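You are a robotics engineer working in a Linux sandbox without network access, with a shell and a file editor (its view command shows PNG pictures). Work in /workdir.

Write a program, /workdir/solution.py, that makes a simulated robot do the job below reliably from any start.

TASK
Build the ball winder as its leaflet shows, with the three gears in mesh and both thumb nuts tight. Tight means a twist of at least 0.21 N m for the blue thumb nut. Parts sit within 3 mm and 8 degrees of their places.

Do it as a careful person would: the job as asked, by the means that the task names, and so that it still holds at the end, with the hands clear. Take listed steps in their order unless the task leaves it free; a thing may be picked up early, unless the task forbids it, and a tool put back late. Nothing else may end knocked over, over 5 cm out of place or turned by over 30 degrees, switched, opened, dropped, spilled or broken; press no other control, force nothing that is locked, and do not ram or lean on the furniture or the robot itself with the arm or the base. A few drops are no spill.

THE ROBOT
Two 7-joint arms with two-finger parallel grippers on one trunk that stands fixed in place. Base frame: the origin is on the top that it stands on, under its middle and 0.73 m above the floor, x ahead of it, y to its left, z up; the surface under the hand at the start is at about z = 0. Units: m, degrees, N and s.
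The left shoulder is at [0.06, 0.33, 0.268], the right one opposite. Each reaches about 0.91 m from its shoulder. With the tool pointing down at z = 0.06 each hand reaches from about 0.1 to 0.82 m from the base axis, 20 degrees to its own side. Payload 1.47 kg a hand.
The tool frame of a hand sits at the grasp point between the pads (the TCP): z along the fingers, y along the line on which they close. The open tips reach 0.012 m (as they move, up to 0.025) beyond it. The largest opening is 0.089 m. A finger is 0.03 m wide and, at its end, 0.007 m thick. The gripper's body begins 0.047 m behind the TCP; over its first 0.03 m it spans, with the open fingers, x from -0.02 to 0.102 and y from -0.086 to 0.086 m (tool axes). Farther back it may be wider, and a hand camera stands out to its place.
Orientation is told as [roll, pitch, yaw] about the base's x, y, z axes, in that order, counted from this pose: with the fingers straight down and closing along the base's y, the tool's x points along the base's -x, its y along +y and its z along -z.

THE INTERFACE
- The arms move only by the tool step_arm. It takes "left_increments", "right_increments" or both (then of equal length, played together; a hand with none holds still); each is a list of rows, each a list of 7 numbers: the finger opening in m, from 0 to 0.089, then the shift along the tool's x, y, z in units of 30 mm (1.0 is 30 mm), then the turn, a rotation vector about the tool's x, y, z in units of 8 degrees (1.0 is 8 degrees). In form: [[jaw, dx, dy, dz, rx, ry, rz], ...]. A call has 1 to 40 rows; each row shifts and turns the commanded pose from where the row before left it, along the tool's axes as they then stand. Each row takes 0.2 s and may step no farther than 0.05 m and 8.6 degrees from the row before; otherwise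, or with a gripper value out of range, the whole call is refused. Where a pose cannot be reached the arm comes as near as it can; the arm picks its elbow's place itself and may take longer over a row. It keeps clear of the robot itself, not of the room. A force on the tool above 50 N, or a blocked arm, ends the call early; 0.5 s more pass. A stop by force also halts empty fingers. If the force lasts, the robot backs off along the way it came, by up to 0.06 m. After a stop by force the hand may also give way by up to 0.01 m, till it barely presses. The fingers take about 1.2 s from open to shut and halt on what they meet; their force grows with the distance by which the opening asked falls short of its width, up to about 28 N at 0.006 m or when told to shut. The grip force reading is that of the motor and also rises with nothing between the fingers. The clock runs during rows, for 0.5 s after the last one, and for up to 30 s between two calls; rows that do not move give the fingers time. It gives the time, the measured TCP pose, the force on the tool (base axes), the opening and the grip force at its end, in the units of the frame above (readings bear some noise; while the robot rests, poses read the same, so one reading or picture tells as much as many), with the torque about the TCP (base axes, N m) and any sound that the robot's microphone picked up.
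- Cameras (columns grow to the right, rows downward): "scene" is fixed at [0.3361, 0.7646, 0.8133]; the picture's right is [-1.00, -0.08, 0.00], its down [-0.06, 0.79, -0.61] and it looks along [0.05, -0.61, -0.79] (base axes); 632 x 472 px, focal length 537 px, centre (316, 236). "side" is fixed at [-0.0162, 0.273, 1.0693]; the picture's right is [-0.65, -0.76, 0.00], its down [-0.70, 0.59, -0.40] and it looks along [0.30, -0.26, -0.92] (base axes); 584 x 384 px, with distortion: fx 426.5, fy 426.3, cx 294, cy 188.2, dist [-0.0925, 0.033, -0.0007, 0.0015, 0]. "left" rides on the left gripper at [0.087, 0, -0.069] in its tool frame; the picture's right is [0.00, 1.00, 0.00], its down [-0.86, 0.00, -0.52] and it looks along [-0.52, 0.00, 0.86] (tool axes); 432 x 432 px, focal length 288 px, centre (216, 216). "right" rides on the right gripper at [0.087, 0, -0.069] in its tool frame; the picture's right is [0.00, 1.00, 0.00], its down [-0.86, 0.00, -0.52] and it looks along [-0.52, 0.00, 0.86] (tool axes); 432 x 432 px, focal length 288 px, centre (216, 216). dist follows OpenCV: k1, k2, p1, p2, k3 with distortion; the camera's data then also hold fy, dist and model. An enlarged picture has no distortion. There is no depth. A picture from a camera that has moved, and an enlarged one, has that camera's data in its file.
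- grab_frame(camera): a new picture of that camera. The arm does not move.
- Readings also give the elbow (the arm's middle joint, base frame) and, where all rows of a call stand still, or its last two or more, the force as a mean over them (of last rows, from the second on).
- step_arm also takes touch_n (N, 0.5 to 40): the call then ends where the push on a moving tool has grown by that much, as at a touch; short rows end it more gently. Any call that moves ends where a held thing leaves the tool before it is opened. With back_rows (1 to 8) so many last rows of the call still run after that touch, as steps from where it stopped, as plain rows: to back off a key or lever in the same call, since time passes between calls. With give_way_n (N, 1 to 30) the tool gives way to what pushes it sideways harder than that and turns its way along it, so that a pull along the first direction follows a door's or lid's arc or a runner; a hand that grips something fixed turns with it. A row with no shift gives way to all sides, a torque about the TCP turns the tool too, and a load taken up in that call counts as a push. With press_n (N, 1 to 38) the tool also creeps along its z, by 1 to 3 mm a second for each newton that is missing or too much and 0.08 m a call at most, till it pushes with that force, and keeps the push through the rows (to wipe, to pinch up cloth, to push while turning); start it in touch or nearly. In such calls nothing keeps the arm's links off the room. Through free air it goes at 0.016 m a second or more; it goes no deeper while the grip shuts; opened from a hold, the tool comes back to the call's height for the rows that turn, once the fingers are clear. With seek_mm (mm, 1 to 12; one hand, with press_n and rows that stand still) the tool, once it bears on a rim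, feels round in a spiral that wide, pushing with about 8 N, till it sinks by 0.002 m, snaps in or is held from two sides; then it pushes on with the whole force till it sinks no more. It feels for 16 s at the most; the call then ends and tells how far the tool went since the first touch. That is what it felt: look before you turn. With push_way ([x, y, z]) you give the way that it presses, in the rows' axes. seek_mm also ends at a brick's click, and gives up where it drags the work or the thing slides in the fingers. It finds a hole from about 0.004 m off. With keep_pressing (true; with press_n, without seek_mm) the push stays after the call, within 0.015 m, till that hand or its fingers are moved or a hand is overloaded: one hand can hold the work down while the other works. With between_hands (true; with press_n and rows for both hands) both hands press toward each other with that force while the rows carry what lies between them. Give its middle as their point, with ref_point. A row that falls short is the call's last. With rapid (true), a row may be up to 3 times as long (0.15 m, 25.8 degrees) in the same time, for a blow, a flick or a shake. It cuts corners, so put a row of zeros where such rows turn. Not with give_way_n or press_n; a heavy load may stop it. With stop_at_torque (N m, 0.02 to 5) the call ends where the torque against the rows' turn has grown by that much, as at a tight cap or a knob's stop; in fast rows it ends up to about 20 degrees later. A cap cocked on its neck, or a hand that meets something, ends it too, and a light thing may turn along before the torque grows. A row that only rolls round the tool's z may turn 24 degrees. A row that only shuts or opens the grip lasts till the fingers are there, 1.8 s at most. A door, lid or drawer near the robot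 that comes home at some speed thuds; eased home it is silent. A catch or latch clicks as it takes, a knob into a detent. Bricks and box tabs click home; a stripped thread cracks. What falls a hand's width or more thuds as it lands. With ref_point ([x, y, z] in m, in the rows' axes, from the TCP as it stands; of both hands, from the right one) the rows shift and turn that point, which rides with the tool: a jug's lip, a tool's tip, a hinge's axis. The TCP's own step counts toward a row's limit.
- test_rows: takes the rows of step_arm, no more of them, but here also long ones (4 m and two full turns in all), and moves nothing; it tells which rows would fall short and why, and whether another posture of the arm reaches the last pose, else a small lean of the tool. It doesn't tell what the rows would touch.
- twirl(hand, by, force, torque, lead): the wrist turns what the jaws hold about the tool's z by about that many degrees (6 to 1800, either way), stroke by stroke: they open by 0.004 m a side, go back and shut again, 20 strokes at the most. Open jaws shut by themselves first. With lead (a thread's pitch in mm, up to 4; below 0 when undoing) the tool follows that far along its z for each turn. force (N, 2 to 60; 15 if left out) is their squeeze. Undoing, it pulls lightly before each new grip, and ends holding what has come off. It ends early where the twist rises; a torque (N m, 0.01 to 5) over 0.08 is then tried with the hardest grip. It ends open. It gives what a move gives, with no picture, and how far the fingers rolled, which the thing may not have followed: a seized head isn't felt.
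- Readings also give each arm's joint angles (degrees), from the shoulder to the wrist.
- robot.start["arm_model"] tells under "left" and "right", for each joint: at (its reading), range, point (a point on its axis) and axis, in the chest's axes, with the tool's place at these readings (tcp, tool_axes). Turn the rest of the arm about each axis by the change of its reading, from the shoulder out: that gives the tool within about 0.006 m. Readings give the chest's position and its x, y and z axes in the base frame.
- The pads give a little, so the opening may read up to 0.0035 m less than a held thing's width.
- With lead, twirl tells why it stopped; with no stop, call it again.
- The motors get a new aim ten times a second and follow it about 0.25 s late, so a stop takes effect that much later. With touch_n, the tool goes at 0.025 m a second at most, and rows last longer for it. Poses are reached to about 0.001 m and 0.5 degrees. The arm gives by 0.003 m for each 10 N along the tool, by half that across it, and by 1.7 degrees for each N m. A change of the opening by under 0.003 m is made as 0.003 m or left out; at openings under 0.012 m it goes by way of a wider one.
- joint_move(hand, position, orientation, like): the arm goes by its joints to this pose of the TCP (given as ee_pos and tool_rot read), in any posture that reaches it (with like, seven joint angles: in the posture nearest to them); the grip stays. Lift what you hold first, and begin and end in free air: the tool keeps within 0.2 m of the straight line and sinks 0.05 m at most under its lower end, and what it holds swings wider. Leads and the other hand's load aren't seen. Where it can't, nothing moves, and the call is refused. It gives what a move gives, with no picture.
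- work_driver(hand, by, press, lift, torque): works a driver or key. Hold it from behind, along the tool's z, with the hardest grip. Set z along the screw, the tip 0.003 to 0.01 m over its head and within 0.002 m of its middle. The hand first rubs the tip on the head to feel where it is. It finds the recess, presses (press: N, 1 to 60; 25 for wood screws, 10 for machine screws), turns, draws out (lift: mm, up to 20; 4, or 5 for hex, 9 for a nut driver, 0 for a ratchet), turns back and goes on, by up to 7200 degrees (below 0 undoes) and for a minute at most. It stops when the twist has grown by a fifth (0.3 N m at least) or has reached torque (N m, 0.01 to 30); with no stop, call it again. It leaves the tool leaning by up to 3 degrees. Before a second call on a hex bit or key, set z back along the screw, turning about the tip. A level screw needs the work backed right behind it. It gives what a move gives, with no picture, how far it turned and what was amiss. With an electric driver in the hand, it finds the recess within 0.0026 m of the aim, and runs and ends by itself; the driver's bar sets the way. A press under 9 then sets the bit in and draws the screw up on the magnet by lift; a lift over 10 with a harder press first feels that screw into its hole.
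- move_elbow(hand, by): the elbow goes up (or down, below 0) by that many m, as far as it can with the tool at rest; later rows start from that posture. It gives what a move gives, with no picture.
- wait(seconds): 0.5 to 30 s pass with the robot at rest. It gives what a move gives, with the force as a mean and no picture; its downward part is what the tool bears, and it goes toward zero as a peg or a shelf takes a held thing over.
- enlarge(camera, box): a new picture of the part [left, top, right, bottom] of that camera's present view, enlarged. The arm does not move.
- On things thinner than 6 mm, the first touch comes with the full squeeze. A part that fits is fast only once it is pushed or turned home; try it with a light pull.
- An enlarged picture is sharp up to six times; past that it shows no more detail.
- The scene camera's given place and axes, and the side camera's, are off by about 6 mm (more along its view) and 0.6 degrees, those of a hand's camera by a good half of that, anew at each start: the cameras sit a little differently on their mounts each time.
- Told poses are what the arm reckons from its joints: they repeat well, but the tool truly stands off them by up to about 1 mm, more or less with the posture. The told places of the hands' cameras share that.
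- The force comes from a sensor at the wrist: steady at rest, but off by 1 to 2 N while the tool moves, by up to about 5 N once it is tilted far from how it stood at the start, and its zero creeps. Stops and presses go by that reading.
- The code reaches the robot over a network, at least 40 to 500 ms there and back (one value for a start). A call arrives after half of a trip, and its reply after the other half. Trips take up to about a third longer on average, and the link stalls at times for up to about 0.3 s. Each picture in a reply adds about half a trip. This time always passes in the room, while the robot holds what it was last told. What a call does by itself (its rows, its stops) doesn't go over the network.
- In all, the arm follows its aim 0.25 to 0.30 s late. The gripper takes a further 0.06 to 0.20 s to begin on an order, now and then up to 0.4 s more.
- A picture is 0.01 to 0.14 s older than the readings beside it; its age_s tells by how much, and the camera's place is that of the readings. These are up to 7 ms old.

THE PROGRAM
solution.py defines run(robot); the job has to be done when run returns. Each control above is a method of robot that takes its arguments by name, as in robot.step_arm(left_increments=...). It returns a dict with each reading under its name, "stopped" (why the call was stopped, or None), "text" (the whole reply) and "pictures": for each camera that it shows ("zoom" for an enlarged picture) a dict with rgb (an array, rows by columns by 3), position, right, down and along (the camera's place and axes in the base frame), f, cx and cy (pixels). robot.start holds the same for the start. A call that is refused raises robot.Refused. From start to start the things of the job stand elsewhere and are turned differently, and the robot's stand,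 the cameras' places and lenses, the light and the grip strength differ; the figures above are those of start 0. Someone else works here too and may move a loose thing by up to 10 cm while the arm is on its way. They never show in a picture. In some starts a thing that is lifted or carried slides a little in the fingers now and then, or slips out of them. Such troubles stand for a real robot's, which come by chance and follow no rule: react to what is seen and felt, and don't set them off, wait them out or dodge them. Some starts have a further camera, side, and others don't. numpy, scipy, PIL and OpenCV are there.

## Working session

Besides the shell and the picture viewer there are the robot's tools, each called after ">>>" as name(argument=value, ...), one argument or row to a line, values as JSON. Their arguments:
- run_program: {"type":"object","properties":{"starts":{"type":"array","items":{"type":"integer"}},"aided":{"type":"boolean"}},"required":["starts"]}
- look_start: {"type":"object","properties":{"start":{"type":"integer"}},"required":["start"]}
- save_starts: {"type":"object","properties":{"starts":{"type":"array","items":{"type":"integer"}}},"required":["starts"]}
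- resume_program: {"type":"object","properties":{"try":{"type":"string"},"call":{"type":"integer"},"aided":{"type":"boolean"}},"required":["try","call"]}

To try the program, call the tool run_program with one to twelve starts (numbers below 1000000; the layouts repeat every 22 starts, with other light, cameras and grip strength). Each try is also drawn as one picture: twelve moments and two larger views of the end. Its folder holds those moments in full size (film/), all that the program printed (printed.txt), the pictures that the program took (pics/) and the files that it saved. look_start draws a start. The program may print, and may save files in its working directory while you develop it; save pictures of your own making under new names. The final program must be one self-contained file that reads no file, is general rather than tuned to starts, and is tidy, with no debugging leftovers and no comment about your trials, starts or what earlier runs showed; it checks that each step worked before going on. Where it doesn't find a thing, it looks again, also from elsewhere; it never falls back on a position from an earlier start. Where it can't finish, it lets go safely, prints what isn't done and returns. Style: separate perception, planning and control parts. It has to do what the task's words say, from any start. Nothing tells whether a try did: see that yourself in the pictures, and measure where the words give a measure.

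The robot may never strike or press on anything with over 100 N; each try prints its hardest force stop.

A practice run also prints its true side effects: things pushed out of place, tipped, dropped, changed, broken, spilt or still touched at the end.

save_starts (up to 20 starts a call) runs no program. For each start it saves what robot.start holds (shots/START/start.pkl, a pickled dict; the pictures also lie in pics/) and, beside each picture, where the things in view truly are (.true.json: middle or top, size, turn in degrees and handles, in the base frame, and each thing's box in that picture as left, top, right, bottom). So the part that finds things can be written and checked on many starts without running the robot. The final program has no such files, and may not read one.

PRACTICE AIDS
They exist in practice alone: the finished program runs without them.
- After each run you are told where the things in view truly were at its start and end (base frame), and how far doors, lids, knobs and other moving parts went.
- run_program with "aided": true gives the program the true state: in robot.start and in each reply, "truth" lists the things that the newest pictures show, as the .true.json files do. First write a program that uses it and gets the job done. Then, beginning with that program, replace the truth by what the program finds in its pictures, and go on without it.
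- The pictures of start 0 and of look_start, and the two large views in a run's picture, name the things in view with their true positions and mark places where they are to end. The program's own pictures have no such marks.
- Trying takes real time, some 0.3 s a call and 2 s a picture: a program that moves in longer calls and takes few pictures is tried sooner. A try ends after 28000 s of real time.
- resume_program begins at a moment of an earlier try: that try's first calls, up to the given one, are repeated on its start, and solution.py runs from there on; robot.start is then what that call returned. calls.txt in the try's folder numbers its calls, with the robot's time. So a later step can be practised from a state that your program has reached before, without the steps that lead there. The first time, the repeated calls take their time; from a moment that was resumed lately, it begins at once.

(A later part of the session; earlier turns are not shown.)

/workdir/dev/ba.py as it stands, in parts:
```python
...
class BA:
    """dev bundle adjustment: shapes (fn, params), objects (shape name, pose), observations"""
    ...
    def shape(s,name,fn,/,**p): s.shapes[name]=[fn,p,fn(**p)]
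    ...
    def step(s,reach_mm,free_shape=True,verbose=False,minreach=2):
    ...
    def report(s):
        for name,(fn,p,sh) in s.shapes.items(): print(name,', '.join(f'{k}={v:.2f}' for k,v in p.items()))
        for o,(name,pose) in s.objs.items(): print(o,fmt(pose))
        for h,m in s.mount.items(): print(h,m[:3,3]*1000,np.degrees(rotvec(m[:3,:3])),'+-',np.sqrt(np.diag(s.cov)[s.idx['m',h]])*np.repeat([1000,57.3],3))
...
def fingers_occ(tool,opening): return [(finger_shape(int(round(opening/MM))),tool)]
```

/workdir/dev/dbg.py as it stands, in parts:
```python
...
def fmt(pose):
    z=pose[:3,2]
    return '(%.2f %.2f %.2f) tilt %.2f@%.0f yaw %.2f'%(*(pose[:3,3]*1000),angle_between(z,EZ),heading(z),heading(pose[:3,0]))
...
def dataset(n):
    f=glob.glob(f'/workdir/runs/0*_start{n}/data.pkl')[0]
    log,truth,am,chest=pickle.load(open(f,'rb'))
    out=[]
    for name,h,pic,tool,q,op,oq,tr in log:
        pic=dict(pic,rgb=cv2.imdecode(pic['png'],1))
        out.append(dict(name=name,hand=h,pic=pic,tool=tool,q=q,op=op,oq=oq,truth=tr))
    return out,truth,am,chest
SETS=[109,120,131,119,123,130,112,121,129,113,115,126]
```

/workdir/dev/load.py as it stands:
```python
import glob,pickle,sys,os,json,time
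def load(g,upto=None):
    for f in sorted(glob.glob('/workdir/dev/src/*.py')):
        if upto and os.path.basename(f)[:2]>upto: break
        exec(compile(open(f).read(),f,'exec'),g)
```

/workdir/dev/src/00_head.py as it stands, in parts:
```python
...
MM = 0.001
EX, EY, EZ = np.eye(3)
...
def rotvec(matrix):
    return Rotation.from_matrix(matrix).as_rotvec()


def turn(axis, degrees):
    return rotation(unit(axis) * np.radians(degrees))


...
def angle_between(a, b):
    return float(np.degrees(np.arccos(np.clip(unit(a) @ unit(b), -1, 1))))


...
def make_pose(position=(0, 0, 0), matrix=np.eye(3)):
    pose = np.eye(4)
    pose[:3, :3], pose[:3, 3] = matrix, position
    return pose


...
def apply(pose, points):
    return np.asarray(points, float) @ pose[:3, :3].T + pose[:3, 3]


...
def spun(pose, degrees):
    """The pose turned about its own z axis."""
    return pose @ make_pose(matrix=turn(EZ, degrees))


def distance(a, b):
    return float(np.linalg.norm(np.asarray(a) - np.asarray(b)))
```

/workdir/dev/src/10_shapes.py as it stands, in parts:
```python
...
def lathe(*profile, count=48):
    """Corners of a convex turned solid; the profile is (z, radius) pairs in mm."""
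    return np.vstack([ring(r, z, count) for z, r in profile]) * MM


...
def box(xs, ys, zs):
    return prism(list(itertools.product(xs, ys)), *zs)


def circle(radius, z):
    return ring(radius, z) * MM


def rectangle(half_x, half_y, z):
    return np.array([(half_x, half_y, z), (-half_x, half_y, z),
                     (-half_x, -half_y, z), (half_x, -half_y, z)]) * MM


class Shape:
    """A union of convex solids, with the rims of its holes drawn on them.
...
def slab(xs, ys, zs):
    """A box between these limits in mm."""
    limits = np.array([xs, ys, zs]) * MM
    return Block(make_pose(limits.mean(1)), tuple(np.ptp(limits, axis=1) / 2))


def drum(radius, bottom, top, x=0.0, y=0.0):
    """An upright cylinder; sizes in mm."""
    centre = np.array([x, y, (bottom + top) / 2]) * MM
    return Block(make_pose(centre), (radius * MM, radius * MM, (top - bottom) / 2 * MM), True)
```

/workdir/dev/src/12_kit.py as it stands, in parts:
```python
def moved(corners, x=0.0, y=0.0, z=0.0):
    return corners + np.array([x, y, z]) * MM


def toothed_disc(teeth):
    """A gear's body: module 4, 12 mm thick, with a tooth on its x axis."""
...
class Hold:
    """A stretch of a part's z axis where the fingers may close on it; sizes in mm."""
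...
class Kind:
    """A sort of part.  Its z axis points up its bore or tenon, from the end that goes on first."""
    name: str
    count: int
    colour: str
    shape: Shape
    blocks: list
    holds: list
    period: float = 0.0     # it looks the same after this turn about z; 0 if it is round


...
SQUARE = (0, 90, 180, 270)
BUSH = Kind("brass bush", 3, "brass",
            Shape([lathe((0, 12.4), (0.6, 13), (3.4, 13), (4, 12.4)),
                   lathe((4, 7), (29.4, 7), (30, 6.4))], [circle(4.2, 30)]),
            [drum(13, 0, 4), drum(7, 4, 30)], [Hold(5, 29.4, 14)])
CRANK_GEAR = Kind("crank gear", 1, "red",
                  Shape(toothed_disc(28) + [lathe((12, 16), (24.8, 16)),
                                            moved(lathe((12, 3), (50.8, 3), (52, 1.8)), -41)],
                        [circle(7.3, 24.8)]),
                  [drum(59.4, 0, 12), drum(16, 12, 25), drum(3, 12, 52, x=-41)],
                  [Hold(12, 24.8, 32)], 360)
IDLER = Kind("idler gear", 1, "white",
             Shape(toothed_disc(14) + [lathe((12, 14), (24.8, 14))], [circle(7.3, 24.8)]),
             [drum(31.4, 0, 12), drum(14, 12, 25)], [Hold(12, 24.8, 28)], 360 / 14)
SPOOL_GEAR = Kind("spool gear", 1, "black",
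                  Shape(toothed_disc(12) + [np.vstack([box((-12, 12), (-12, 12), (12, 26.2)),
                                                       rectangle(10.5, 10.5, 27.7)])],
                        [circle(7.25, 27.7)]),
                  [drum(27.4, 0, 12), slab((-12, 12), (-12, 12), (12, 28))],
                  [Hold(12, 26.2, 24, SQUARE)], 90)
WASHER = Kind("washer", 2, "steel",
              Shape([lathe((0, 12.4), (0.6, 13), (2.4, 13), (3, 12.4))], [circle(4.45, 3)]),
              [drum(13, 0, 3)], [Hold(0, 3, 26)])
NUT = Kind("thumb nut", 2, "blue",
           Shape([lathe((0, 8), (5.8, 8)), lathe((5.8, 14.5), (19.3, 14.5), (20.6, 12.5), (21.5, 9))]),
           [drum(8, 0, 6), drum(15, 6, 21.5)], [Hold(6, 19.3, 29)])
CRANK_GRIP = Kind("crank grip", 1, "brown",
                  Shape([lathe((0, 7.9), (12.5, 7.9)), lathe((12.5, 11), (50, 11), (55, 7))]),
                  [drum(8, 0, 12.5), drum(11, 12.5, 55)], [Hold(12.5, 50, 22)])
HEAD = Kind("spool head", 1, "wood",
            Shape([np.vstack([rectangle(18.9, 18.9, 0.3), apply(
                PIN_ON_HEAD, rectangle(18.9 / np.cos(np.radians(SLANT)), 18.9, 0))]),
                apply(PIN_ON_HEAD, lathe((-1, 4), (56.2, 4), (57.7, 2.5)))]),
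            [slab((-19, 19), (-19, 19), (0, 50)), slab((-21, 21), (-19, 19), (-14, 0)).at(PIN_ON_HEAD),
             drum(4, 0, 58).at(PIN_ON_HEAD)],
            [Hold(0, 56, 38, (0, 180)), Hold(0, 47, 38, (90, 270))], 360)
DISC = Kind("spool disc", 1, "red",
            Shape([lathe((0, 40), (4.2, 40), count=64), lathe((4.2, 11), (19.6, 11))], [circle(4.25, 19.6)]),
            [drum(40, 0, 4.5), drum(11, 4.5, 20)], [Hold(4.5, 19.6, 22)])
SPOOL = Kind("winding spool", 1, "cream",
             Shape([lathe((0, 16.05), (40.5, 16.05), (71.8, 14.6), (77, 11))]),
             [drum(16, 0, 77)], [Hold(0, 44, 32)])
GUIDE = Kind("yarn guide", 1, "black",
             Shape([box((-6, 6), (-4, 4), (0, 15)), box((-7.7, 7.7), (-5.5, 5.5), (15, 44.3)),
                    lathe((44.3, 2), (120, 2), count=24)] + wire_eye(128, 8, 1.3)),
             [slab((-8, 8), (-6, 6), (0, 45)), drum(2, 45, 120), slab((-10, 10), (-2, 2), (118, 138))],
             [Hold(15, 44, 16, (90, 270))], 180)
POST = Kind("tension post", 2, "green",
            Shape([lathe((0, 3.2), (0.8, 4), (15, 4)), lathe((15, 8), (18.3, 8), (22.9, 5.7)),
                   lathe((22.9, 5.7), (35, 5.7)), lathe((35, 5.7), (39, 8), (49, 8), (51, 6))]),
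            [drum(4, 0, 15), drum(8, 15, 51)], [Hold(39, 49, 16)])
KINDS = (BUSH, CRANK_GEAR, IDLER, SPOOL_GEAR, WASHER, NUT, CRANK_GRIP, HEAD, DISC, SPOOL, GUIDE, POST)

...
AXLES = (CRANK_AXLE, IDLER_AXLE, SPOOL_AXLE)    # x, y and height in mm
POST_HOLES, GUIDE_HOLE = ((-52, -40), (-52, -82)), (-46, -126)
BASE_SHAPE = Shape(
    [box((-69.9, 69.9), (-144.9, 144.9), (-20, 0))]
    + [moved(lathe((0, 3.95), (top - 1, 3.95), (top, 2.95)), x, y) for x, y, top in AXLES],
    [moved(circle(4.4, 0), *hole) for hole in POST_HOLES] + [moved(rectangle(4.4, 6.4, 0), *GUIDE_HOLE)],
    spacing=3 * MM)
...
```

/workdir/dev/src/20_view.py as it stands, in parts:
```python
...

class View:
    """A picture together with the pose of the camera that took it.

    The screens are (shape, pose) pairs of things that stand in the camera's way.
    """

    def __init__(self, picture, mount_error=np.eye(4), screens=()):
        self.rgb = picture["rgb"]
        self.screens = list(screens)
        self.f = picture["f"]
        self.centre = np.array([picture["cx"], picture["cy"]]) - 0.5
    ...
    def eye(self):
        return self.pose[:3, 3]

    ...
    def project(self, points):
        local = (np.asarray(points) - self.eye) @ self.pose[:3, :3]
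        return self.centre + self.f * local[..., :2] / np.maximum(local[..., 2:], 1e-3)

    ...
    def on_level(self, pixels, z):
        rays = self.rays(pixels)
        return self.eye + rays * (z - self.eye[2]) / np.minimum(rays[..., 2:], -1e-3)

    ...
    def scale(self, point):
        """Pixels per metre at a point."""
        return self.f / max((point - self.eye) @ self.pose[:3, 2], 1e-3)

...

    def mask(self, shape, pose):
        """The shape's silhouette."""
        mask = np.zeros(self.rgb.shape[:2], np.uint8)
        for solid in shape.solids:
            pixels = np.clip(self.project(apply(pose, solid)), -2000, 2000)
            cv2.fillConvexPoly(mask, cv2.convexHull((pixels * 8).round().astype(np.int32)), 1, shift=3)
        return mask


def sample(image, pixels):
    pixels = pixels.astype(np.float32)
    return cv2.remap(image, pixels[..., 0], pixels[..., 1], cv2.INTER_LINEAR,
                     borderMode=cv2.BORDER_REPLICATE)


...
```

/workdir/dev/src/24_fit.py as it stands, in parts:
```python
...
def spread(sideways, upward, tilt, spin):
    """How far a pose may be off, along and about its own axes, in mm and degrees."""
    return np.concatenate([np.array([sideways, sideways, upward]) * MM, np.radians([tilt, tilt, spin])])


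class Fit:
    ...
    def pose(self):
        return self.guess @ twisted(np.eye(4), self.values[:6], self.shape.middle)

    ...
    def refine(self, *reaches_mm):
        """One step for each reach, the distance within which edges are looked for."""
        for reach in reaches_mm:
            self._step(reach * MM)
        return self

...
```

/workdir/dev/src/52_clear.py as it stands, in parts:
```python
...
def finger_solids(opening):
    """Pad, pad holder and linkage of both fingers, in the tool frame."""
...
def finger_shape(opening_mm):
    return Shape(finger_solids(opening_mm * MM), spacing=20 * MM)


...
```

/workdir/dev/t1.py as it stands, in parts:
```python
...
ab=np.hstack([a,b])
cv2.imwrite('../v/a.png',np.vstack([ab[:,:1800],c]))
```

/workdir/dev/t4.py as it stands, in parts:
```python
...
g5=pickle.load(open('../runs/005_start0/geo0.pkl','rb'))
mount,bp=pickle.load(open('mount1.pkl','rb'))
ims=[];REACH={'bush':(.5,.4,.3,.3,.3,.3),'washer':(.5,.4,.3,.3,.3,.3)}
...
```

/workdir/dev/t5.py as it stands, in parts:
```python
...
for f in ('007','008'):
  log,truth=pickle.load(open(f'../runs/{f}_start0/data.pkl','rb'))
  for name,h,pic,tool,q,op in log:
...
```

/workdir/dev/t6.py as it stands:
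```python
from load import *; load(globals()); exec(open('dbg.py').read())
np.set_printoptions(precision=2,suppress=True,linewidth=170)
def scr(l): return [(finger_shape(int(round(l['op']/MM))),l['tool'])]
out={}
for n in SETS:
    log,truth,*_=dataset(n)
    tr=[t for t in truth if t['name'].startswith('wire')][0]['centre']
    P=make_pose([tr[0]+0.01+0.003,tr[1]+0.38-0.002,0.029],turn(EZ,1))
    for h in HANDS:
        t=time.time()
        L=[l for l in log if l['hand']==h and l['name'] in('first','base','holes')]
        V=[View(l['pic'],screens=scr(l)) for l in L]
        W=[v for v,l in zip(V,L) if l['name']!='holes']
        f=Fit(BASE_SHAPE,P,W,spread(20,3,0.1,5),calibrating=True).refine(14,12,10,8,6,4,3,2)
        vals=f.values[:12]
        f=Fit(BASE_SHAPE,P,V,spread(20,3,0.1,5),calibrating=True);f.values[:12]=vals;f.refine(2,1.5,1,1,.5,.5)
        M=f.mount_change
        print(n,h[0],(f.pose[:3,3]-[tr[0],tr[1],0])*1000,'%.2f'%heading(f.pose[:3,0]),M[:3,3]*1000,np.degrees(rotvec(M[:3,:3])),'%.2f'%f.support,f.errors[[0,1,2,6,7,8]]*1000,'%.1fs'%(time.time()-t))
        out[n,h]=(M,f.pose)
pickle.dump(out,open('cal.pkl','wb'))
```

```bash
cd /workdir/dev; python3 - <<'E'
s=open('t6.py').read()
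a=s.index("        f=Fit(BASE_SHAPE,P,W");b=s.index("        M=f.mount")
s=s[:a]+'''        best=None;rng=np.random.default_rng(0)
        for k in range(8):
            f=Fit(BASE_SHAPE,P,V,spread(20,3,0.1,5),calibrating=True)
            f.values[6:9]=rng.normal(0,2*MM,3)*(k>0)
            f.refine(10,8,6,5,4,3,2,1.5,1,1,.5,.5)
            if best is None or f.support>best.support: best=f
            if best.support>0.75: break
        f=best;print(k,end=' ')
'''+s[b:]
open('t6.py','w').write(s)
E
python3 t6.py | cut -c1-12,38-110 | tr '\n' ';' | sed 's/  */ /g' | cut -c1-2000
cat >> dbg.py <<'E'
TK={'flanged brass bush':BUSH,'large crank gear':CRANK_GEAR,'white idler gear':IDLER,'black spool gear':SPOOL_GEAR,'steel axle washer':WASHER,'blue thumb nut':NUT,'crank grip':CRANK_GRIP,'slanted spool head':HEAD,'spool disc':DISC,'winding spool':SPOOL,'wire yarn guide':GUIDE,'green tension post':POST}
def scr(l): return [(finger_shape(int(round(l['op']/MM))),l['tool'])]
def tpose(t):
    k=TK[t['name']];P=make_pose([t['centre'][0],t['centre'][1],t['foot_top_z'][0]+0.0003],turn(EZ,t['yaw']+(360/28 if k is IDLER else 0)))
    return P@make_pose([-0.0039,0,0]) if k is HEAD else P
E
cat > t7.py <<'E'
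from load import *; load(globals()); exec(open('dbg.py').read())
cal=pickle.load(open('cal.pkl','rb'))
rng=np.random.default_rng(0);S=[]
for n in SETS:
    log,truth,*_=dataset(n)
    tr=[t for t in truth if t['name'].startswith('wire')][0]['centre'];bx,by=tr[0]+.015,tr[1]+.39
    ref={}
    for l in log:
        l['v']=v=View(l['pic'],cal[n,l['hand']][0],scr(l))
        l['hid']=cv2.dilate(v.mask(*v.screens[0]),np.ones((25,25)))>0
    for i,l in enumerate(log):
        if l['name'] in('base','holes','first'): continue
        v=l['v'];im=cv2.GaussianBlur(v.rgb,(0,0),0.8)
        used=l['hid'].copy()
        def add(name,m,k=150):
            px=im[m]
            if len(px)>20: S.append((n,l['hand'],i,l['name']=='survey',name,px[rng.integers(len(px),size=k)]))
        for t in truth:
            k=TK[t['name']];P=tpose(t)
            if (P[:3,3]-v.eye)@v.pose[:3,2]<0.05: continue
            m=v.mask(k.shape,P);s=v.scale(P[:3,3])
            used|=cv2.dilate(m,np.ones((int(s*0.01)*2+1,)*2))>0
            if t['tilt']==0:
                if k is GUIDE: m=v.mask(Shape(k.shape.solids[1:2]),P)
                m=cv2.erode(m,np.ones((int(s*0.0006)*2+3,)*2))>0
                add(k.name,m&~l['hid'])
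        uv=np.stack(np.meshgrid(np.arange(432),np.arange(432)),-1);G=v.on_level(uv,0.005)-[bx,by,0]
        x,y=G[...,0],G[...,1]
        add('mat',~used&(x>-0.15)&(x<0.2)&(abs(y)<0.41)&~((abs(x)<0.12)&(abs(y)<0.2))&~((y<-0.2)&(x<0.02)))
        add('table',~used&(((x<-0.18)&(x>-0.21))|((abs(y)>0.445)&(abs(y)<0.58)&(abs(x)<0.2))))
        add('board',v.mask(Shape([box((-65,-10),(0,140),(-1,0))]),cal[n,l['hand']][1]).astype(bool)&~used)
pickle.dump(S,open('col.pkl','wb'))
E
python3 t7.py; cat > t8.py <<'E'
from load import *; import numpy as np,cv2,collections
S=pickle.load(open('col.pkl','rb'))
def feat(px):
    l=np.log(px.astype(float)+8); return np.stack([l[:,0]-l[:,1],l[:,2]-l[:,1],l.mean(1)],1)
ref={}
for n,h,i,sv,name,px in S:
    if name=='mat' and sv: ref.setdefault((n,h),[]).append(feat(px))
ref={k:np.median(np.vstack(v),0) for k,v in ref.items()}
print(np.round(np.mean(list(ref.values()),0),3),np.round(np.std(list(ref.values()),0),3))
D=collections.defaultdict(list)
for n,h,i,sv,name,px in S: D[name].append(np.hstack([feat(px)-(ref[n,h]-np.mean(list(ref.values()),0))*[1,1,0],px,feat(px)]))
ims=[]
for name,v in D.items():
    v=np.vstack(v);print('%-14s'%name,np.round(np.median(v[:,:3],0),2),np.round(v[:,:3].std(0),2),np.round(v[:,6:8].std(0),2))
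    im=np.full((300,300,3),255,np.uint8);v=v[np.random.permutation(len(v))[:9000]]
    for g in (-.5,0,.5): cv2.line(im,(int(150+g*150),0),(int(150+g*150),300),(200,200,200));cv2.line(im,(0,int(100-g*130)),(300,int(100-g*130)),(200,200,200))
    x=np.clip(150+v[:,0]*150,0,299).astype(int);y=np.clip(100-v[:,1]*130,0,299).astype(int);im[y,x]=v[:,5:2:-1]*0.85
    cv2.putText(im,name,(3,14),0,0.5,(0,0,0));ims.append(im)
cv2.imwrite('../v/a.png',np.vstack([np.hstack(ims[i:i+5]) for i in(0,5,10)]))
E
python3 t8.py
```

```text
0 109 l [ 9[ 0.87 -2.07 4.16] [0.05 0.2 0.22] 0.80 [0.17 0.17 0.37 0.33 0.4 0.33];0 109 r [ 9[-0.12 0.7 -0.22] [ 0.1 -0.27 -0.09] 0.83 [0.17 0.17 0.36 0.33 0.4 0.;0 120 l [ 9-1.83 -0.43 3.02] [0.01 0.01 0.13] 0.80 [0.17 0.17 0.37 0.31 0.39 0.33] ;4 120 r [ 9[-0.26 -0.27 -5.25] [0.25 0.12 0.27] 0.81 [0.17 0.17 0.36 0.36 0.41 0.32];0 131 l [ 9[ 3.6 -0.7 2.86] [0.27 0.2 0.04] 0.82 [0.17 0.17 0.37 0.34 0.4 0.33];1 131 r [ 9[-0.75 0.14 0.64] [ 0.2 -0.32 -0.08] 0.84 [0.17 0.17 0.36 0.33 0.39 0.;0 119 l [ 10-3.21 -0.44 5.59] [-0.32 0.26 -0.14] 0.83 [0.17 0.17 0.36 0.34 0.38 0.3;0 119 r [ 10[-0.55 -0.79 1.62] [-0.1 -0.22 0.28] 0.84 [0.17 0.17 0.36 0.33 0.39 0.;7 123 l [ 9[1.93 0.34 0.19] [-0.87 -0.17 0.29] 0.64 [0.18 0.18 0.38 0.37 0.52 0.35];7 123 r [ 9-3.17 -0.97 -6.94] [-0.07 -0.07 -0.29] 0.73 [0.17 0.18 0.37 0.39 0.43 0.3;0 130 l [ 10 1.76 -2.97 1.08] [-0.08 0.09 0. ] 0.78 [0.17 0.17 0.36 0.35 0.41 0.3;3 130 r [ 9[ 2.04 -2.74 -4.31] [0.31 0.12 0.13] 0.82 [0.17 0.17 0.36 0.35 0.4 0.33];0 112 l [ 9[-1.48 -0.76 5.58] [0.2 0.19 0.21] 0.83 [0.17 0.17 0.36 0.33 0.39 0.32];2 112 r [ 90.15 0.06 6.86] [-0.23 0.23 -0.14] 0.84 [0.17 0.17 0.36 0.33 0.39 0.31] ;4 121 l [ 10-4.15 1.73 -6.43] [0.2 0.03 0.07] 0.81 [0.17 0.17 0.37 0.36 0.41 0.33] ;0 121 r [ 10[-0.52 0.84 0.73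] [0.27 0.37 0.14] 0.82 [0.17 0.17 0.36 0.32 0.4 0.32];0 129 l [ 10-0.26 1.26 2.6 ] [-0.04 -0.03 -0.18] 0.82 [0.17 0.17 0.36 0.34 0.39 0.3;1 129 r [ 9-2.74 -0.53 -0.99] [-0.15 0.07 -0. ] 0.83 [0.17 0.17 0.36 0.33 0.4 0.3;3 113 l [ 9 0.42 0.33 -7.01] [0.02 0.19 0.12] 0.79 [0.17 0.17 0.37 0.36 0.41 0.33] ;3 113 r [ 9[-2.31 -0.9 -1.84] [ 0.41 0.14 -0.12] 0.84 [0.17 0.17 0.36 0.34 0.4 0.;0 115 l [ 10 1.76 -0.72 -5.14] [-0.26 0.04 0.19] 0.84 [0.17 0.17 0.36 0.36 0.4 0.3;3 115 r [ 10[-3.17 0.27 -1.22] [ 0.31 -0.19 -0.08] 0.82 [0.17 0.17 0.36 0.35 0.39 0.;0 126 l [ 10 0.35 1.57 -4.5 ] [-0.06 0.1 -0.33] 0.75 [0.17 0.18 0.38 0.36 0.42 0.3;4 126 r [ 9[ 1.91 -7.18 1.5 ] [ 0.26 0.17 -0.21] 0.83 [0.17 0.17 0.36 0.34 0.4 0.;
[-0.338 -0.076  4.779] [0.03  0.032 0.087]
washer         [ 0.04 -0.05  5.17] [0.08 0.1  0.51] [0.08 0.1 ]
spool head     [ 0.3  -0.53  4.6 ] [0.09 0.13 0.3 ] [0.1  0.13]
winding spool  [ 0.09 -0.23  4.89] [0.05 0.05 0.36] [0.05 0.06]
tension post   [-0.37 -0.33  4.35] [0.17 0.09 0.35] [0.17 0.1 ]
mat            [-0.33 -0.08  4.62] [0.03 0.02 0.18] [0.04 0.04]
table          [ 0.18 -0.31  5.01] [0.03 0.04 0.21] [0.04 0.05]
board          [ 0.09 -0.29  5.39] [0.06 0.04 0.12] [0.06 0.05]
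spool disc     [ 0.54 -0.47  4.53] [0.07 0.08 0.27] [0.07 0.09]
yarn guide     [ 0.06 -0.13  3.98] [0.1  0.09 0.33] [0.11 0.1 ]
brass bush     [ 0.3  -1.12  4.36] [0.17 0.42 0.52] [0.17 0.43]
crank gear     [ 0.49 -0.42  4.73] [0.11 0.1  0.45] [0.11 0.1 ]
spool gear     [ 0.04 -0.07  4.03] [0.1  0.05 0.56] [0.1  0.06]
crank grip     [ 0.32 -0.34  4.14] [0.11 0.08 0.37] [0.11 0.08]
thumb nut      [-0.36  0.22  4.57] [0.09 0.06 0.39] [0.1  0.07]
idler gear     [ 0.06 -0.12  5.15] [0.03 0.03 0.39] [0.04 0.04]
```

View /workdir/v/a.png

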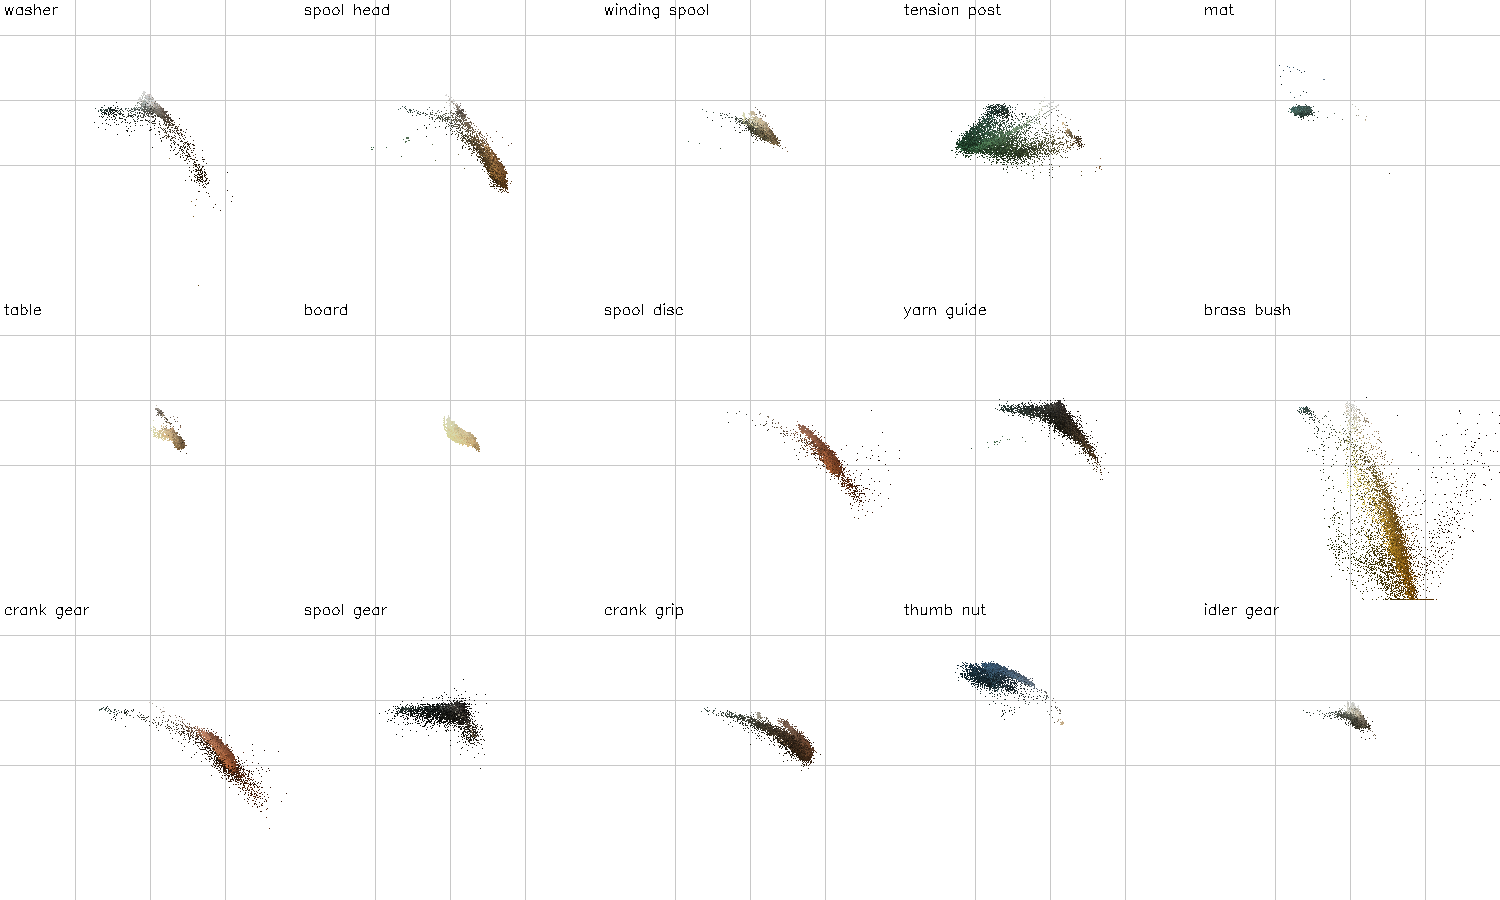

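```bash
cd /workdir/dev; cat > t8.py <<'E'
from load import *; import numpy as np,cv2,collections
from scipy.optimize import minimize
S=pickle.load(open('col.pkl','rb'))
W=0.16
def feat(px):
    l=np.log(np.asarray(px,float)+8); return np.stack([l[...,0]-l[...,1],0.8*(l[...,2]-l[...,1]),W*l.mean(-1)],-1)
def unfeat(f):
    a,b,m=f[0],f[1]/0.8,f[2]/W; g=m-(a+b)/3; return np.round(np.exp([g+a,g,g+b])-8).astype(int)
C={'washer':'steel','spool head':'wood','winding spool':'cream','tension post':'green','spool disc':'red','crank gear':'red','yarn guide':'black','spool gear':'black','brass bush':'brass','crank grip':'brown','thumb nut':'blue','idler gear':'white'}
D=collections.defaultdict(list)
for n,h,i,sv,name,px in S: D[C.get(name,name)].append(feat(px))
def dist2(f,a,b):
    t=np.clip((f-a)@(b-a)/((b-a)@(b-a)),0,1); return ((f-a-t[:,None]*(b-a))**2).sum(1)
def ll(f,a,b,s): return -3*np.log(1+dist2(f,a,b)/(4*s*s))-2*np.log(s)-np.log(np.linalg.norm(b-a)+2.7*s)
M={}
for c,v in D.items():
    v=np.vstack(v);v=D[c]=v[np.random.default_rng(0).permutation(len(v))[:6000]]
    o=np.argsort(v[:,2]);x0=np.r_[np.median(v[o[-1200:]],0),np.median(v[o[:1200]],0),np.log(0.04)]
    x=minimize(lambda x:-ll(v,x[:3],x[3:6],np.exp(x[6])).mean(),x0).x
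    M[c]=(x[:3],x[3:6],np.exp(x[6]));print(f'"{c}": ({tuple(unfeat(x[:3]).tolist())}, {tuple(unfeat(x[3:6]).tolist())}, {np.exp(x[6]):.3f}),')
names=list(M)
print('      ',' '.join(f'{n:>5}' for n in names))
for c in names:
    L=np.stack([ll(D[c],*M[k]) for k in names]);print(f'{c:6}',' '.join(f'{x:5.2f}' if x>0.02 else '     ' for x in np.bincount(L.argmax(0),minlength=len(names))/L.shape[1]))
E
python3 t8.py
cat > t9.py <<'E'
from load import *; load(globals()); exec(open('dbg.py').read()); exec(open('ba.py').read())
B=BA()
mount,bp=pickle.load(open('mount1.pkl','rb'))
def cl(a0,a1,al,b0,b1,bl,z,z0): return Shape([box((s*a0,s*a1),(-al,al),(z0,z)) for s in(1,-1)]+[box((-bl,bl),(s*b0,s*b1),(z0,z)) for s in(1,-1)],spacing=3*MM)
B.shape('c',cl,a0=70.5,a1=78.5,al=87,b0=145.5,b1=153.5,bl=42,z=-12,z0=-20);B.fixed|={('c','a0'),('c','b0')}
B.objs['c']=('c',bp);B.mount=dict(mount);B.fixmount=True;B.level.add('c')
B.shape('s',lambda s,h,r:Shape([box((-s,s),(-s,s),(0,h))],[circle(r,h)]),s=11,h=16,r=4.4)
for k,y in enumerate((-0.2,-0.27)): B.objs[k]=('s',make_pose([0.245,y,0.0094]));B.level.add(k)
B.shape('g',lambda a,b,h:Shape([box((-a,a),(-b,b),(0,h))]),a=11,b=13,h=17);B.objs['g']=('g',make_pose([0.335,-0.34,0.0094]));B.level.add('g')
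g=0
for f in ('007','008'):
  log,truth=pickle.load(open(f'../runs/{f}_start0/data.pkl','rb'))
  for name,h,pic,tool,q,op in log:
    g+=1
    if name=='base': B.add('c',View(pic),h,g,fingers_occ(tool,op)+[(BASE_SHAPE,bp)])
    if 'head' in name or (name=='survey' and h=='right'): B.add(0,View(pic),h,g);B.add(1,View(pic),h,g)
    if 'guide' in name: B.add('g',View(pic),h,g)
for r in (3,2,2,1): B.step(r,False)
for r in (3,2,2,1,1,1,1,.5,.5): B.step(r)
B.mount={};B.report();print(fmt(bp))
E
python3 t9.py
```

```text
"steel": ((240, 241, 240), (130, 121, 109), 0.019),
"wood": ((106, 92, 70), (145, 100, 51), 0.033),
"cream": ((211, 198, 164), (120, 105, 77), 0.028),
"green": ((81, 95, 65), (50, 89, 62), 0.054),
"mat": ((77, 114, 107), (74, 103, 92), 0.021),
"table": ((204, 176, 133), (156, 125, 85), 0.019),
"board": ((256, 255, 203), (227, 188, 130), 0.013),
"red": ((186, 122, 88), (145, 78, 43), 0.027),
"black": ((55, 54, 50), (45, 40, 32), 0.047),
"brass": ((176, 169, 141), (114, 68, 4), 0.055),
"brown": ((79, 64, 49), (76, 50, 32), 0.039),
"blue": ((86, 110, 130), (52, 83, 108), 0.035),
"white": ((229, 223, 204), (99, 94, 79), 0.021),
       steel  wood cream green   mat table board   red black brass brown  blue white
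steel   0.78                                            0.05        0.04        0.09
wood          0.87  0.03              0.03                                      0.03
cream         0.05  0.63              0.14  0.03        0.05                    0.10
green                     0.87  0.06                                                
mat                             0.99                                                
table         0.06  0.05              0.80  0.07                                    
board               0.03              0.09  0.86                                    
red                                               0.92              0.07            
black   0.03  0.02              0.03                    0.80        0.08        0.02
brass                                                         0.89                  
brown                                             0.04  0.07        0.84        0.03
blue                                                                      0.97      
white   0.12        0.08                                0.09                    0.70
c a0=70.50, a1=78.32, al=87.18, b0=145.50, b1=153.41, bl=42.10, z=-13.40, z0=-18.59
s s=11.69, h=16.50, r=4.63
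g a=11.66, b=13.79, h=16.12
c (344.33 39.59 29.95) tilt 0.13@128 yaw -0.02
0 (244.26 -200.18 10.01) tilt 0.00@-180 yaw 0.06
1 (244.36 -269.90 9.78) tilt 0.00@83 yaw 0.01
g (334.80 -340.01 9.69) tilt 0.00@169 yaw 0.06
(344.53 39.61 29.20) tilt 0.13@128 yaw -0.03
```

```bash
cd /workdir/dev; python3 - <<'E'
s=open('src/12_kit.py').read()
s=s.replace('''    period: float = 0.0     # it looks the same after this turn about z; 0 if it is round
''','''    rests: tuple            # tilts of its z axis at which it can come to rest, likeliest first
    period: float = 0.0     # it looks the same after this turn about z; 0 if it is round
    teeth: int = 0
    marker: Shape = None    # the piece of a gear that tells one tooth from the next
''')
s=s.replace('''[drum(13, 0, 4), drum(7, 4, 30)], [Hold(5, 29.4, 14)])''','''[drum(13, 0, 4), drum(7, 4, 30)], [Hold(5, 29.4, 14)], (0, 24, 102, 180))''')
s=s.replace('''CRANK_GEAR = Kind("crank gear", 1, "red",
                  Shape(toothed_disc(28) + [lathe((12, 16), (24.8, 16)),
                                            moved(lathe((12, 3), (50.8, 3), (52, 1.8)), -41)],
                        [circle(7.3, 24.8)]),''','''CRANK_PIN = moved(lathe((12, 3), (50.8, 3), (52, 1.8)), -41)
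CRANK_GEAR = Kind("crank gear", 1, "red",
                  Shape(toothed_disc(28) + [lathe((12, 16), (24.8, 16)), CRANK_PIN], [circle(7.3, 24.8)]),''')
s=s.replace("[Hold(12, 24.8, 32)], 360)","[Hold(12, 24.8, 32)], (0, 8, 160), 360, 28, Shape([CRANK_PIN]))")
s=s.replace("[Hold(12, 24.8, 28)], 360 / 14)","[Hold(12, 24.8, 28)],\n             (0, 15, 180, 90), 360 / 14, 14)")
s=s.replace('''SPOOL_GEAR = Kind("spool gear", 1, "black",
                  Shape(toothed_disc(12) + [np.vstack([box((-12, 12), (-12, 12), (12, 26.2)),
                                                       rectangle(10.5, 10.5, 27.7)])],
                        [circle(7.25, 27.7)]),''','''SQUARE_HUB = np.vstack([box((-12, 12), (-12, 12), (12, 26.2)), rectangle(10.5, 10.5, 27.7)])
SPOOL_GEAR = Kind("spool gear", 1, "black",
                  Shape(toothed_disc(12) + [SQUARE_HUB], [circle(7.25, 27.7)]),''')
s=s.replace("[Hold(12, 26.2, 24, SQUARE)], 90)","[Hold(12, 26.2, 24, SQUARE)], (0, 17, 180, 90), 90, 12, Shape([SQUARE_HUB]))")
s=s.replace("[Hold(0, 3, 26)])","[Hold(0, 3, 26)], (0, 20))")
s=s.replace("[Hold(6, 19.3, 29)])","[Hold(6, 19.3, 29)], (0, 20, 42, 90, 180))")
s=s.replace("[Hold(12.5, 50, 22)])","[Hold(12.5, 50, 22)], (0, 90))")
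s=s.replace("Hold(0, 47, 38, (90, 270))], 360)","Hold(0, 47, 38, (90, 270))], (0, 15, 90), 360)")
s=s.replace("[Hold(4.5, 19.6, 22)])","[Hold(4.5, 19.6, 22)], (0, 11, 152, 180))")
s=s.replace("[Hold(0, 44, 32)])","[Hold(0, 44, 32)], (0, 90, 180))")
s=s.replace("(90, 270))], 180)","(90, 270))], (0, 92), 180)")
s=s.replace("[Hold(39, 49, 16)])\nKINDS = (BUSH, CRANK_GEAR, IDLER, SPOOL_GEAR, WASHER, NUT, CRANK_GRIP, HEAD, DISC, SPOOL, GUIDE, POST)",'''[Hold(39, 49, 16)], (0, 90, 180))
STAND = Kind("wooden stand", 2, "wood",
             Shape([box((-11.7, 11.7), (-11.7, 11.7), (0, 16.8))], [circle(4.6, 16.8)]),
             [slab((-12, 12), (-12, 12), (0, 17))], [], (0,), 90)
KINDS = (CRANK_GEAR, DISC, IDLER, SPOOL_GEAR, NUT, BUSH, POST, HEAD, CRANK_GRIP, WASHER, SPOOL, GUIDE, STAND)''')
a=s.index("BASE_SHAPE = Shape(")
s=s[:a]+'''CLEATS = ([((70.5 * side, 78.4 * side), (-87.2, 87.2), (-20, -12.8)) for side in (1, -1)]
          + [((-42.1, 42.1), (145.5 * side, 153.4 * side), (-20, -12.8)) for side in (1, -1)])
BASE_SHAPE = Shape(
    [box((-69.9, 69.9), (-144.9, 144.9), (-19.5, 0))] + [box(*cleat) for cleat in CLEATS]
    + [moved(lathe((0, 3.95), (top - 1, 3.95), (top, 2.95)), x, y) for x, y, top in AXLES],
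    [moved(circle(4.4, 0), *hole) for hole in POST_HOLES] + [moved(rectangle(4.4, 6.4, 0), *GUIDE_HOLE)],
    spacing=3 * MM)
BASE_BLOCKS = ([slab((-70, 70), (-145, 145), (-20, 0))] + [slab(*cleat) for cleat in CLEATS]
               + [drum(4, 0, top, x, y) for x, y, top in AXLES])
TABLE_LEVEL, MAT_LEVEL, RAIL_LEVEL, BOARD_LEVEL = 0.0, 9.3 * MM, 17.3 * MM, 29.2 * MM

# Each material's colour where it is lit and where it is shaded, and how widely it scatters.
MATERIALS = {
    "mat": ((77, 114, 107), (74, 103, 92), 0.021),
    "table": ((204, 176, 133), (156, 125, 85), 0.019),
    "board": ((255, 255, 203), (227, 188, 130), 0.015),
    "wood": ((190, 150, 95), (120, 80, 40), 0.033),
    "cream": ((235, 225, 190), (120, 105, 77), 0.026),
    "white": ((240, 238, 225), (99, 94, 79), 0.022),
    "steel": ((240, 241, 240), (130, 121, 109), 0.022),
    "black": ((70, 69, 66), (32, 31, 28), 0.045),
    "brown": ((115, 80, 55), (56, 38, 25), 0.036),
    "red": ((200, 125, 85), (130, 68, 38), 0.028),
    "brass": ((230, 195, 100), (114, 68, 4), 0.06),
    "green": ((90, 130, 85), (40, 80, 55), 0.05),
    "blue": ((86, 110, 140), (40, 65, 88), 0.035),
}
GROUNDS = ("mat", "table", "board")
'''
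open('src/12_kit.py','w').write(s)

s=open('src/10_shapes.py').read()
s=s.replace("tuple(np.ptp(limits, axis=1) / 2))","tuple(np.ptp(limits, axis=1) / 2))")
open('src/10_shapes.py','w').write(s)

s=open('src/20_view.py').read()
s=s.replace('''

class View:''','''

def tints(rgb):
    """Colours as two ratios, which hardly depend on the light, and a weakly weighted brightness."""
    logs = np.log(np.asarray(rgb, np.float32) + 8)
    return logs @ np.array([[1, -1, 0], [0, -0.8, 0.8], [0.053, 0.053, 0.053]], np.float32).T


@functools.cache
def colour_odds(material):
    """How likely the material is to show each colour of a 64 x 64 x 64 table."""
    lit, shaded, scatter = MATERIALS[material]
    lit, run = tints(lit), tints(shaded) - tints(lit)
    colours = tints(np.indices((64, 64, 64)).reshape(3, -1).T * 4 + 1.5) - lit
    off = colours - np.clip(colours @ run / (run @ run), 0, 1)[:, None] * run
    volume = scatter ** 2 * (np.linalg.norm(run) + 2.7 * scatter)
    return (1 + (off ** 2).sum(1) / (2 * scatter) ** 2) ** -3 / volume


@functools.cache
def likeness_table(material):
    """From 0 to 1: how much each colour speaks for the material rather than for anything else."""
    rivals = [colour_odds(other) * (1 if other in GROUNDS else 0.15)
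              for other in MATERIALS if other != material]
    return (colour_odds(material) / (colour_odds(material) + np.max(rivals, axis=0))).astype(np.float32)


class View:''')
s=s.replace('''    def mask(self, shape, pose):
        """The shape's silhouette."""
        mask = np.zeros(self.rgb.shape[:2], np.uint8)
        for solid in shape.solids:
            pixels = np.clip(self.project(apply(pose, solid)), -2000, 2000)
            cv2.fillConvexPoly(mask, cv2.convexHull((pixels * 8).round().astype(np.int32)), 1, shift=3)
        return mask
''','''    def likeness(self, material):
        levels = cv2.GaussianBlur(self.rgb, (0, 0), 0.8).astype(np.int32) // 4
        return likeness_table(material)[levels @ np.array([4096, 64, 1], np.int32)]

    def mask(self, things, grow=0.0):
        """The silhouette of some (shape, pose) pairs, each grown by this many metres."""
        mask = np.zeros(self.rgb.shape[:2], np.uint8)
        for shape, pose in things:
            rim = int(round(2 * grow * min(self.scale(apply(pose, shape.middle)), 25 * self.f)))
            for solid in shape.solids:
                corners = apply(pose, solid)
                if ((corners - self.eye) @ self.pose[:3, 2]).min() > 3 * MM:
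                    paint_hull(mask, self.project(corners), rim)
        return mask > 0

    @functools.cached_property
    def hidden(self):
        return self.mask(self.screens, 2.5 * MM)


def paint_hull(mask, pixels, rim=0):
    hull = cv2.convexHull((np.clip(pixels, -5e4, 5e4) * 8).round().astype(np.int32))
    cv2.fillConvexPoly(mask, hull, 1, shift=3)
    if rim > 1:
        cv2.polylines(mask, [hull], True, 1, rim, shift=3)
''')
open('src/20_view.py','w').write(s)

s=open('src/52_clear.py').read()
s=s.replace('''    return Shape(finger_solids(opening_mm * MM), spacing=20 * MM)
''','''    palm = box((-27, 27), (-52, 52), (-60, -45))
    return Shape(finger_solids(opening_mm * MM) + [palm], spacing=20 * MM)


@functools.cache
def ball_shape(radius_mm):
    angles = np.radians([-75, -45, -15, 15, 45, 75])
    profile = zip(1.04 * radius_mm * np.sin(angles), 1.08 * radius_mm * np.cos(angles))
    return Shape([lathe(*profile, count=10)], spacing=50 * MM)
''')
open('src/52_clear.py','w').write(s)
E
cat > src/30_find.py <<'E'


@dataclass
class Sighting:
    """A pose that explains some pictures, and how well it does, from 0 to 1."""
    pose: np.ndarray
    score: float


def resting_turns(kind, tilt):
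    """Orientations in which the part may lie with its axis tilted this much."""
    headings = (0,) if tilt in (0, 180) else range(0, 360, 18 if tilt > 30 else 45)
    step = 15 if tilt < 30 else 90
    spins = np.arange(0, kind.period, step) if kind.period and not kind.teeth else (0,)
    return [turn(EZ, h) @ turn(EY, tilt) @ turn(EZ, spin - h * (tilt < 30))
            for h in headings for spin in spins]


class SilhouetteSearch:
    """Slides a part's silhouette over the patches of its colour round a place in several views."""
    CELL = 1.2 * MM
    LEVELS = (TABLE_LEVEL, MAT_LEVEL / 2, MAT_LEVEL, RAIL_LEVEL, BOARD_LEVEL)

    def __init__(self, kind, place, radius, views, screens):
        self.shape, self.place = kind.shape, place
        self.half = int(1.4 * kind.shape.reach / self.CELL)
        self.slack = int((1.3 * radius + 0.02 + 0.6 * kind.shape.reach) / self.CELL)
        steps = np.arange(-radius, radius + MM, 1.5 * MM)
        self.grid = np.array(list(itertools.product(place[0] + steps, place[1] + steps, self.LEVELS)))
        self.patches = [self._patch(view, kind.colour, screens) for view in views]

    def _patch(self, view, colour, screens):
        zoom = 1 / (view.scale(self.place) * self.CELL)
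        evidence = (view.likeness(colour) - 0.5) * ~(view.hidden | view.mask(screens))
        evidence = cv2.GaussianBlur(evidence, (0, 0), 0.4 / zoom)
        side = 2 * (self.half + self.slack) + 1
        corner = side // 2 - zoom * view.project(self.place)
        return view, zoom, cv2.warpAffine(evidence, np.column_stack([zoom * np.eye(2), corner]), (side, side))

    def best_pose(self, matrix):
        """The best resting pose with this orientation, and its evidence."""
        corners = (self.shape.corners - self.shape.middle) @ matrix.T
        middles = self.grid - corners[:, 2].min() * EZ
        reference = np.append(self.place[:2], MAT_LEVEL - corners[:, 2].min())
        total = np.zeros(len(middles))
        for view, zoom, patch in self.patches:
            pixels = (view.project(reference + corners) - view.project(reference)) * zoom + self.half
            stamp = np.zeros((2 * self.half + 1,) * 2, np.uint8)
            for solid in np.split(pixels, np.cumsum([len(s) for s in self.shape.solids[:-1]])):
                paint_hull(stamp, solid)
            sums = cv2.matchTemplate(patch, stamp.astype(np.float32), cv2.TM_CCORR)
            at = (view.project(middles) - view.project(self.place)) * zoom + self.slack
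            at = np.clip(at.round().astype(int), 0, 2 * self.slack)
            total += sums[at[:, 1], at[:, 0]]
        best = total.argmax()
        return make_pose(middles[best] - matrix @ self.shape.middle, matrix), total[best]


def edge_support(shape, pose, views, screens):
    return Fit(shape, pose, views, spread(1, 1, 1, 1), screens).refine(0.5).support


def colour_share(kind, pose, views, screens):
    """How much of the part's silhouette has its colour, and how much of a band around it."""
    inside, around = [], []
    for view in views:
        free, likeness = ~(view.hidden | view.mask(screens)), view.likeness(kind.colour)
        body = view.mask([(kind.shape, pose)])
        near, far = (view.mask([(kind.shape, pose)], grow) for grow in (1.5 * MM, 5 * MM))
        inside.append(likeness[body & free])
        around.append(likeness[far & ~near & free])
    return tuple(float(np.concatenate(shares + [[0]]).mean()) for shares in (inside, around))


def settle(kind, pose, views, screens, doubt, reaches):
    """Fit a part to the views from a near guess, and rate the result."""
    doubt = doubt if kind.period else np.append(doubt[:5], 1e-6)
    fit = Fit(kind.shape, pose, views, doubt, screens).refine(*reaches)
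    inside, around = colour_share(kind, fit.pose, views, screens)
    return Sighting(fit.pose, fit.support * np.clip(0.5 + inside - around, 0, 1))


def turned_to_teeth(kind, pose, views, screens):
    phases = [spun(pose, 360 / kind.teeth * k / 4) for k in range(4)]
    fits = [Fit(kind.shape, p, views[:3], spread(2, 2, 3, 4), screens).refine(2, 1.5, 1) for p in phases]
    return max(fits, key=lambda fit: fit.support).pose


def turned_to_marker(kind, pose, views, screens):
    pitch = 360 / kind.teeth
    poses = [spun(pose, pitch * k) for k in range(round(kind.period / pitch))]
    return max(poses, key=lambda p: edge_support(kind.marker, p, views, screens))


def views_of(place, views, most=4):
    """The views that show a place best, none of them hidden there."""
    def off_centre(view):
        return distance(view.project(place), view.size / 2)

    def shows(view):
        pixel = view.project(place)
        return view.inside(pixel, 4) and not view.hidden[int(pixel[1]), int(pixel[0])]

    return sorted(filter(shows, views), key=off_centre)[:most]


def locate(kind, place, radius, views, screens=(), sure=0.62):
    """The best explanation of the views by a part that rests, any way up, round a place."""
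    search = SilhouetteSearch(kind, place, radius, views, screens)
    guesses = []
    for tilt in kind.rests:
        ranked = sorted((search.best_pose(m) for m in resting_turns(kind, tilt)), key=lambda g: -g[1])
        lead = ranked[0][0]
        rivals = [g for g in ranked if np.linalg.norm(rotvec(lead[:3, :3].T @ g[0][:3, :3])) > 1.2]
        rivals = [g for g in rivals if kind.period or angle_between(g[0][:3, 2], lead[:3, 2]) > 60]
        guesses.append(ranked[:1] + rivals[:1])
    most = max(family[0][1] for family in guesses)
    best = Sighting(guesses[0][0][0], 0.0)
    for family in guesses:
        for pose, evidence in family:
            if evidence > 0.6 * most - 10:
                if kind.teeth:
                    pose = turned_to_teeth(kind, pose, views, screens)
                found = settle(kind, pose, views, screens, spread(4, 4, 8, 10), (3, 2.5, 2, 1.5, 1, 1, 0.7, 0.5))
                best = max(best, found, key=lambda sighting: sighting.score)
        if best.score > sure:
            break
    if kind.marker:
        best.pose = turned_to_marker(kind, best.pose, views, screens)
        best = settle(kind, best.pose, views, screens, spread(1, 1, 2, 2), (0.7, 0.5))
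    return best


class GroundMap:
    """What the views say about each spot of a level plane over the bench."""

    def __init__(self, frame, xs, ys, cell):
        self.cell = cell
        x, y = np.meshgrid(np.arange(*xs, cell), np.arange(*ys, cell), indexing="ij")
        self.local = np.stack([x, y, np.zeros_like(x)], -1)
        self.points = apply(frame, self.local)

    def spot(self, index, z):
        return np.append(self.points[index][:2], z)

    def likeness(self, material, z, views, screens=()):
        """The mean likeness at height z, and the number of views that see each spot."""
        total, count = np.zeros((2, *self.points.shape[:2]), np.float32)
        for view in views:
            pixels = view.project(self.points * [1, 1, 0] + z * EZ)
            free = (~(view.hidden | view.mask(screens, 2 * MM))).astype(np.float32)
            seen = sample(free, pixels) * view.inside(pixels)
            total += seen * sample(view.likeness(material), pixels)
            count += seen
        return total / np.maximum(count, 0.5), count

    def likely_places(self, kind, views, screens):
        """Places where the colour and size of a patch suit the part, the likeliest first."""
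        z = MAT_LEVEL + min(kind.shape.middle[2], 20 * MM)
        likeness, _ = self.likeness(kind.colour, z, views, screens)
        size = max(kind.shape.high[0], 8 * MM) / self.cell
        peaks = cv2.GaussianBlur(likeness, (0, 0), 0.55 * size) - cv2.GaussianBlur(likeness, (0, 0), 1.8 * size)
        while peaks.max() > 0.08:
            index = np.unravel_index(peaks.argmax(), peaks.shape)
            yield self.spot(index, z)
            cv2.circle(peaks, (int(index[1]), int(index[0])), int(size + 6 * MM / self.cell), 0, -1)
E
python3 - <<'E'
s=open('/workdir/dev/t6.py').read()
s=s.replace("f=Fit(BASE_SHAPE,P,V,spread(20,3,0.1,5),calibrating=True)","f=Fit(BASE_SHAPE,P,V,spread(20,3,0.1,5),likeness=lambda v:1-v.likeness('mat'),calibrating=True)").replace("best.support>0.75","best.support>0.7")
s=s.replace("print(n,h[0],","print(n,h[0],'%.2f'%f.support,M[:3,3]*1000,end=';') or 0 and print(")
open('/workdir/dev/t6.py','w').write(s)
E
python3 t6.py
```

```text
0 109 l 0.84 [ 0.88 -2.05  4.14];0 109 r 0.87 [-0.23  0.72 -0.29];0 120 l 0.84 [-1.82 -0.38  3.  ];0 120 r 0.79 [-0.32  0.34 -5.15];0 131 l 0.86 [ 3.54 -0.7   2.79];0 131 r 0.87 [-0.86  0.14  0.58];0 119 l 0.82 [-3.24 -0.17  4.18];0 119 r 0.88 [-0.49 -0.73  1.5 ];0 123 l 0.71 [1.42 1.57 1.  ];0 123 r 0.80 [-2.43 -0.91 -7.28];0 130 l 0.80 [ 1.63 -2.82  0.91];0 130 r 0.83 [ 1.86 -2.57 -4.56];0 112 l 0.86 [-1.38 -0.82  5.57];0 112 r 0.76 [0.04 0.35 3.45];0 121 l 0.78 [-4.2   2.49 -6.06];0 121 r 0.86 [-0.52  0.85  0.69];0 129 l 0.86 [-0.19  1.26  2.58];0 129 r 0.86 [-2.73 -0.48 -1.11];0 113 l 0.82 [ 0.53  0.53 -7.18];0 113 r 0.86 [-2.43 -0.81 -2.03];0 115 l 0.86 [ 1.6  -0.55 -5.42];0 115 r 0.86 [-3.02  0.36 -1.36];0 126 l 0.85 [ 0.56  1.09 -5.57];0 126 r 0.79 [ 1.73 -6.32  1.59];
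```

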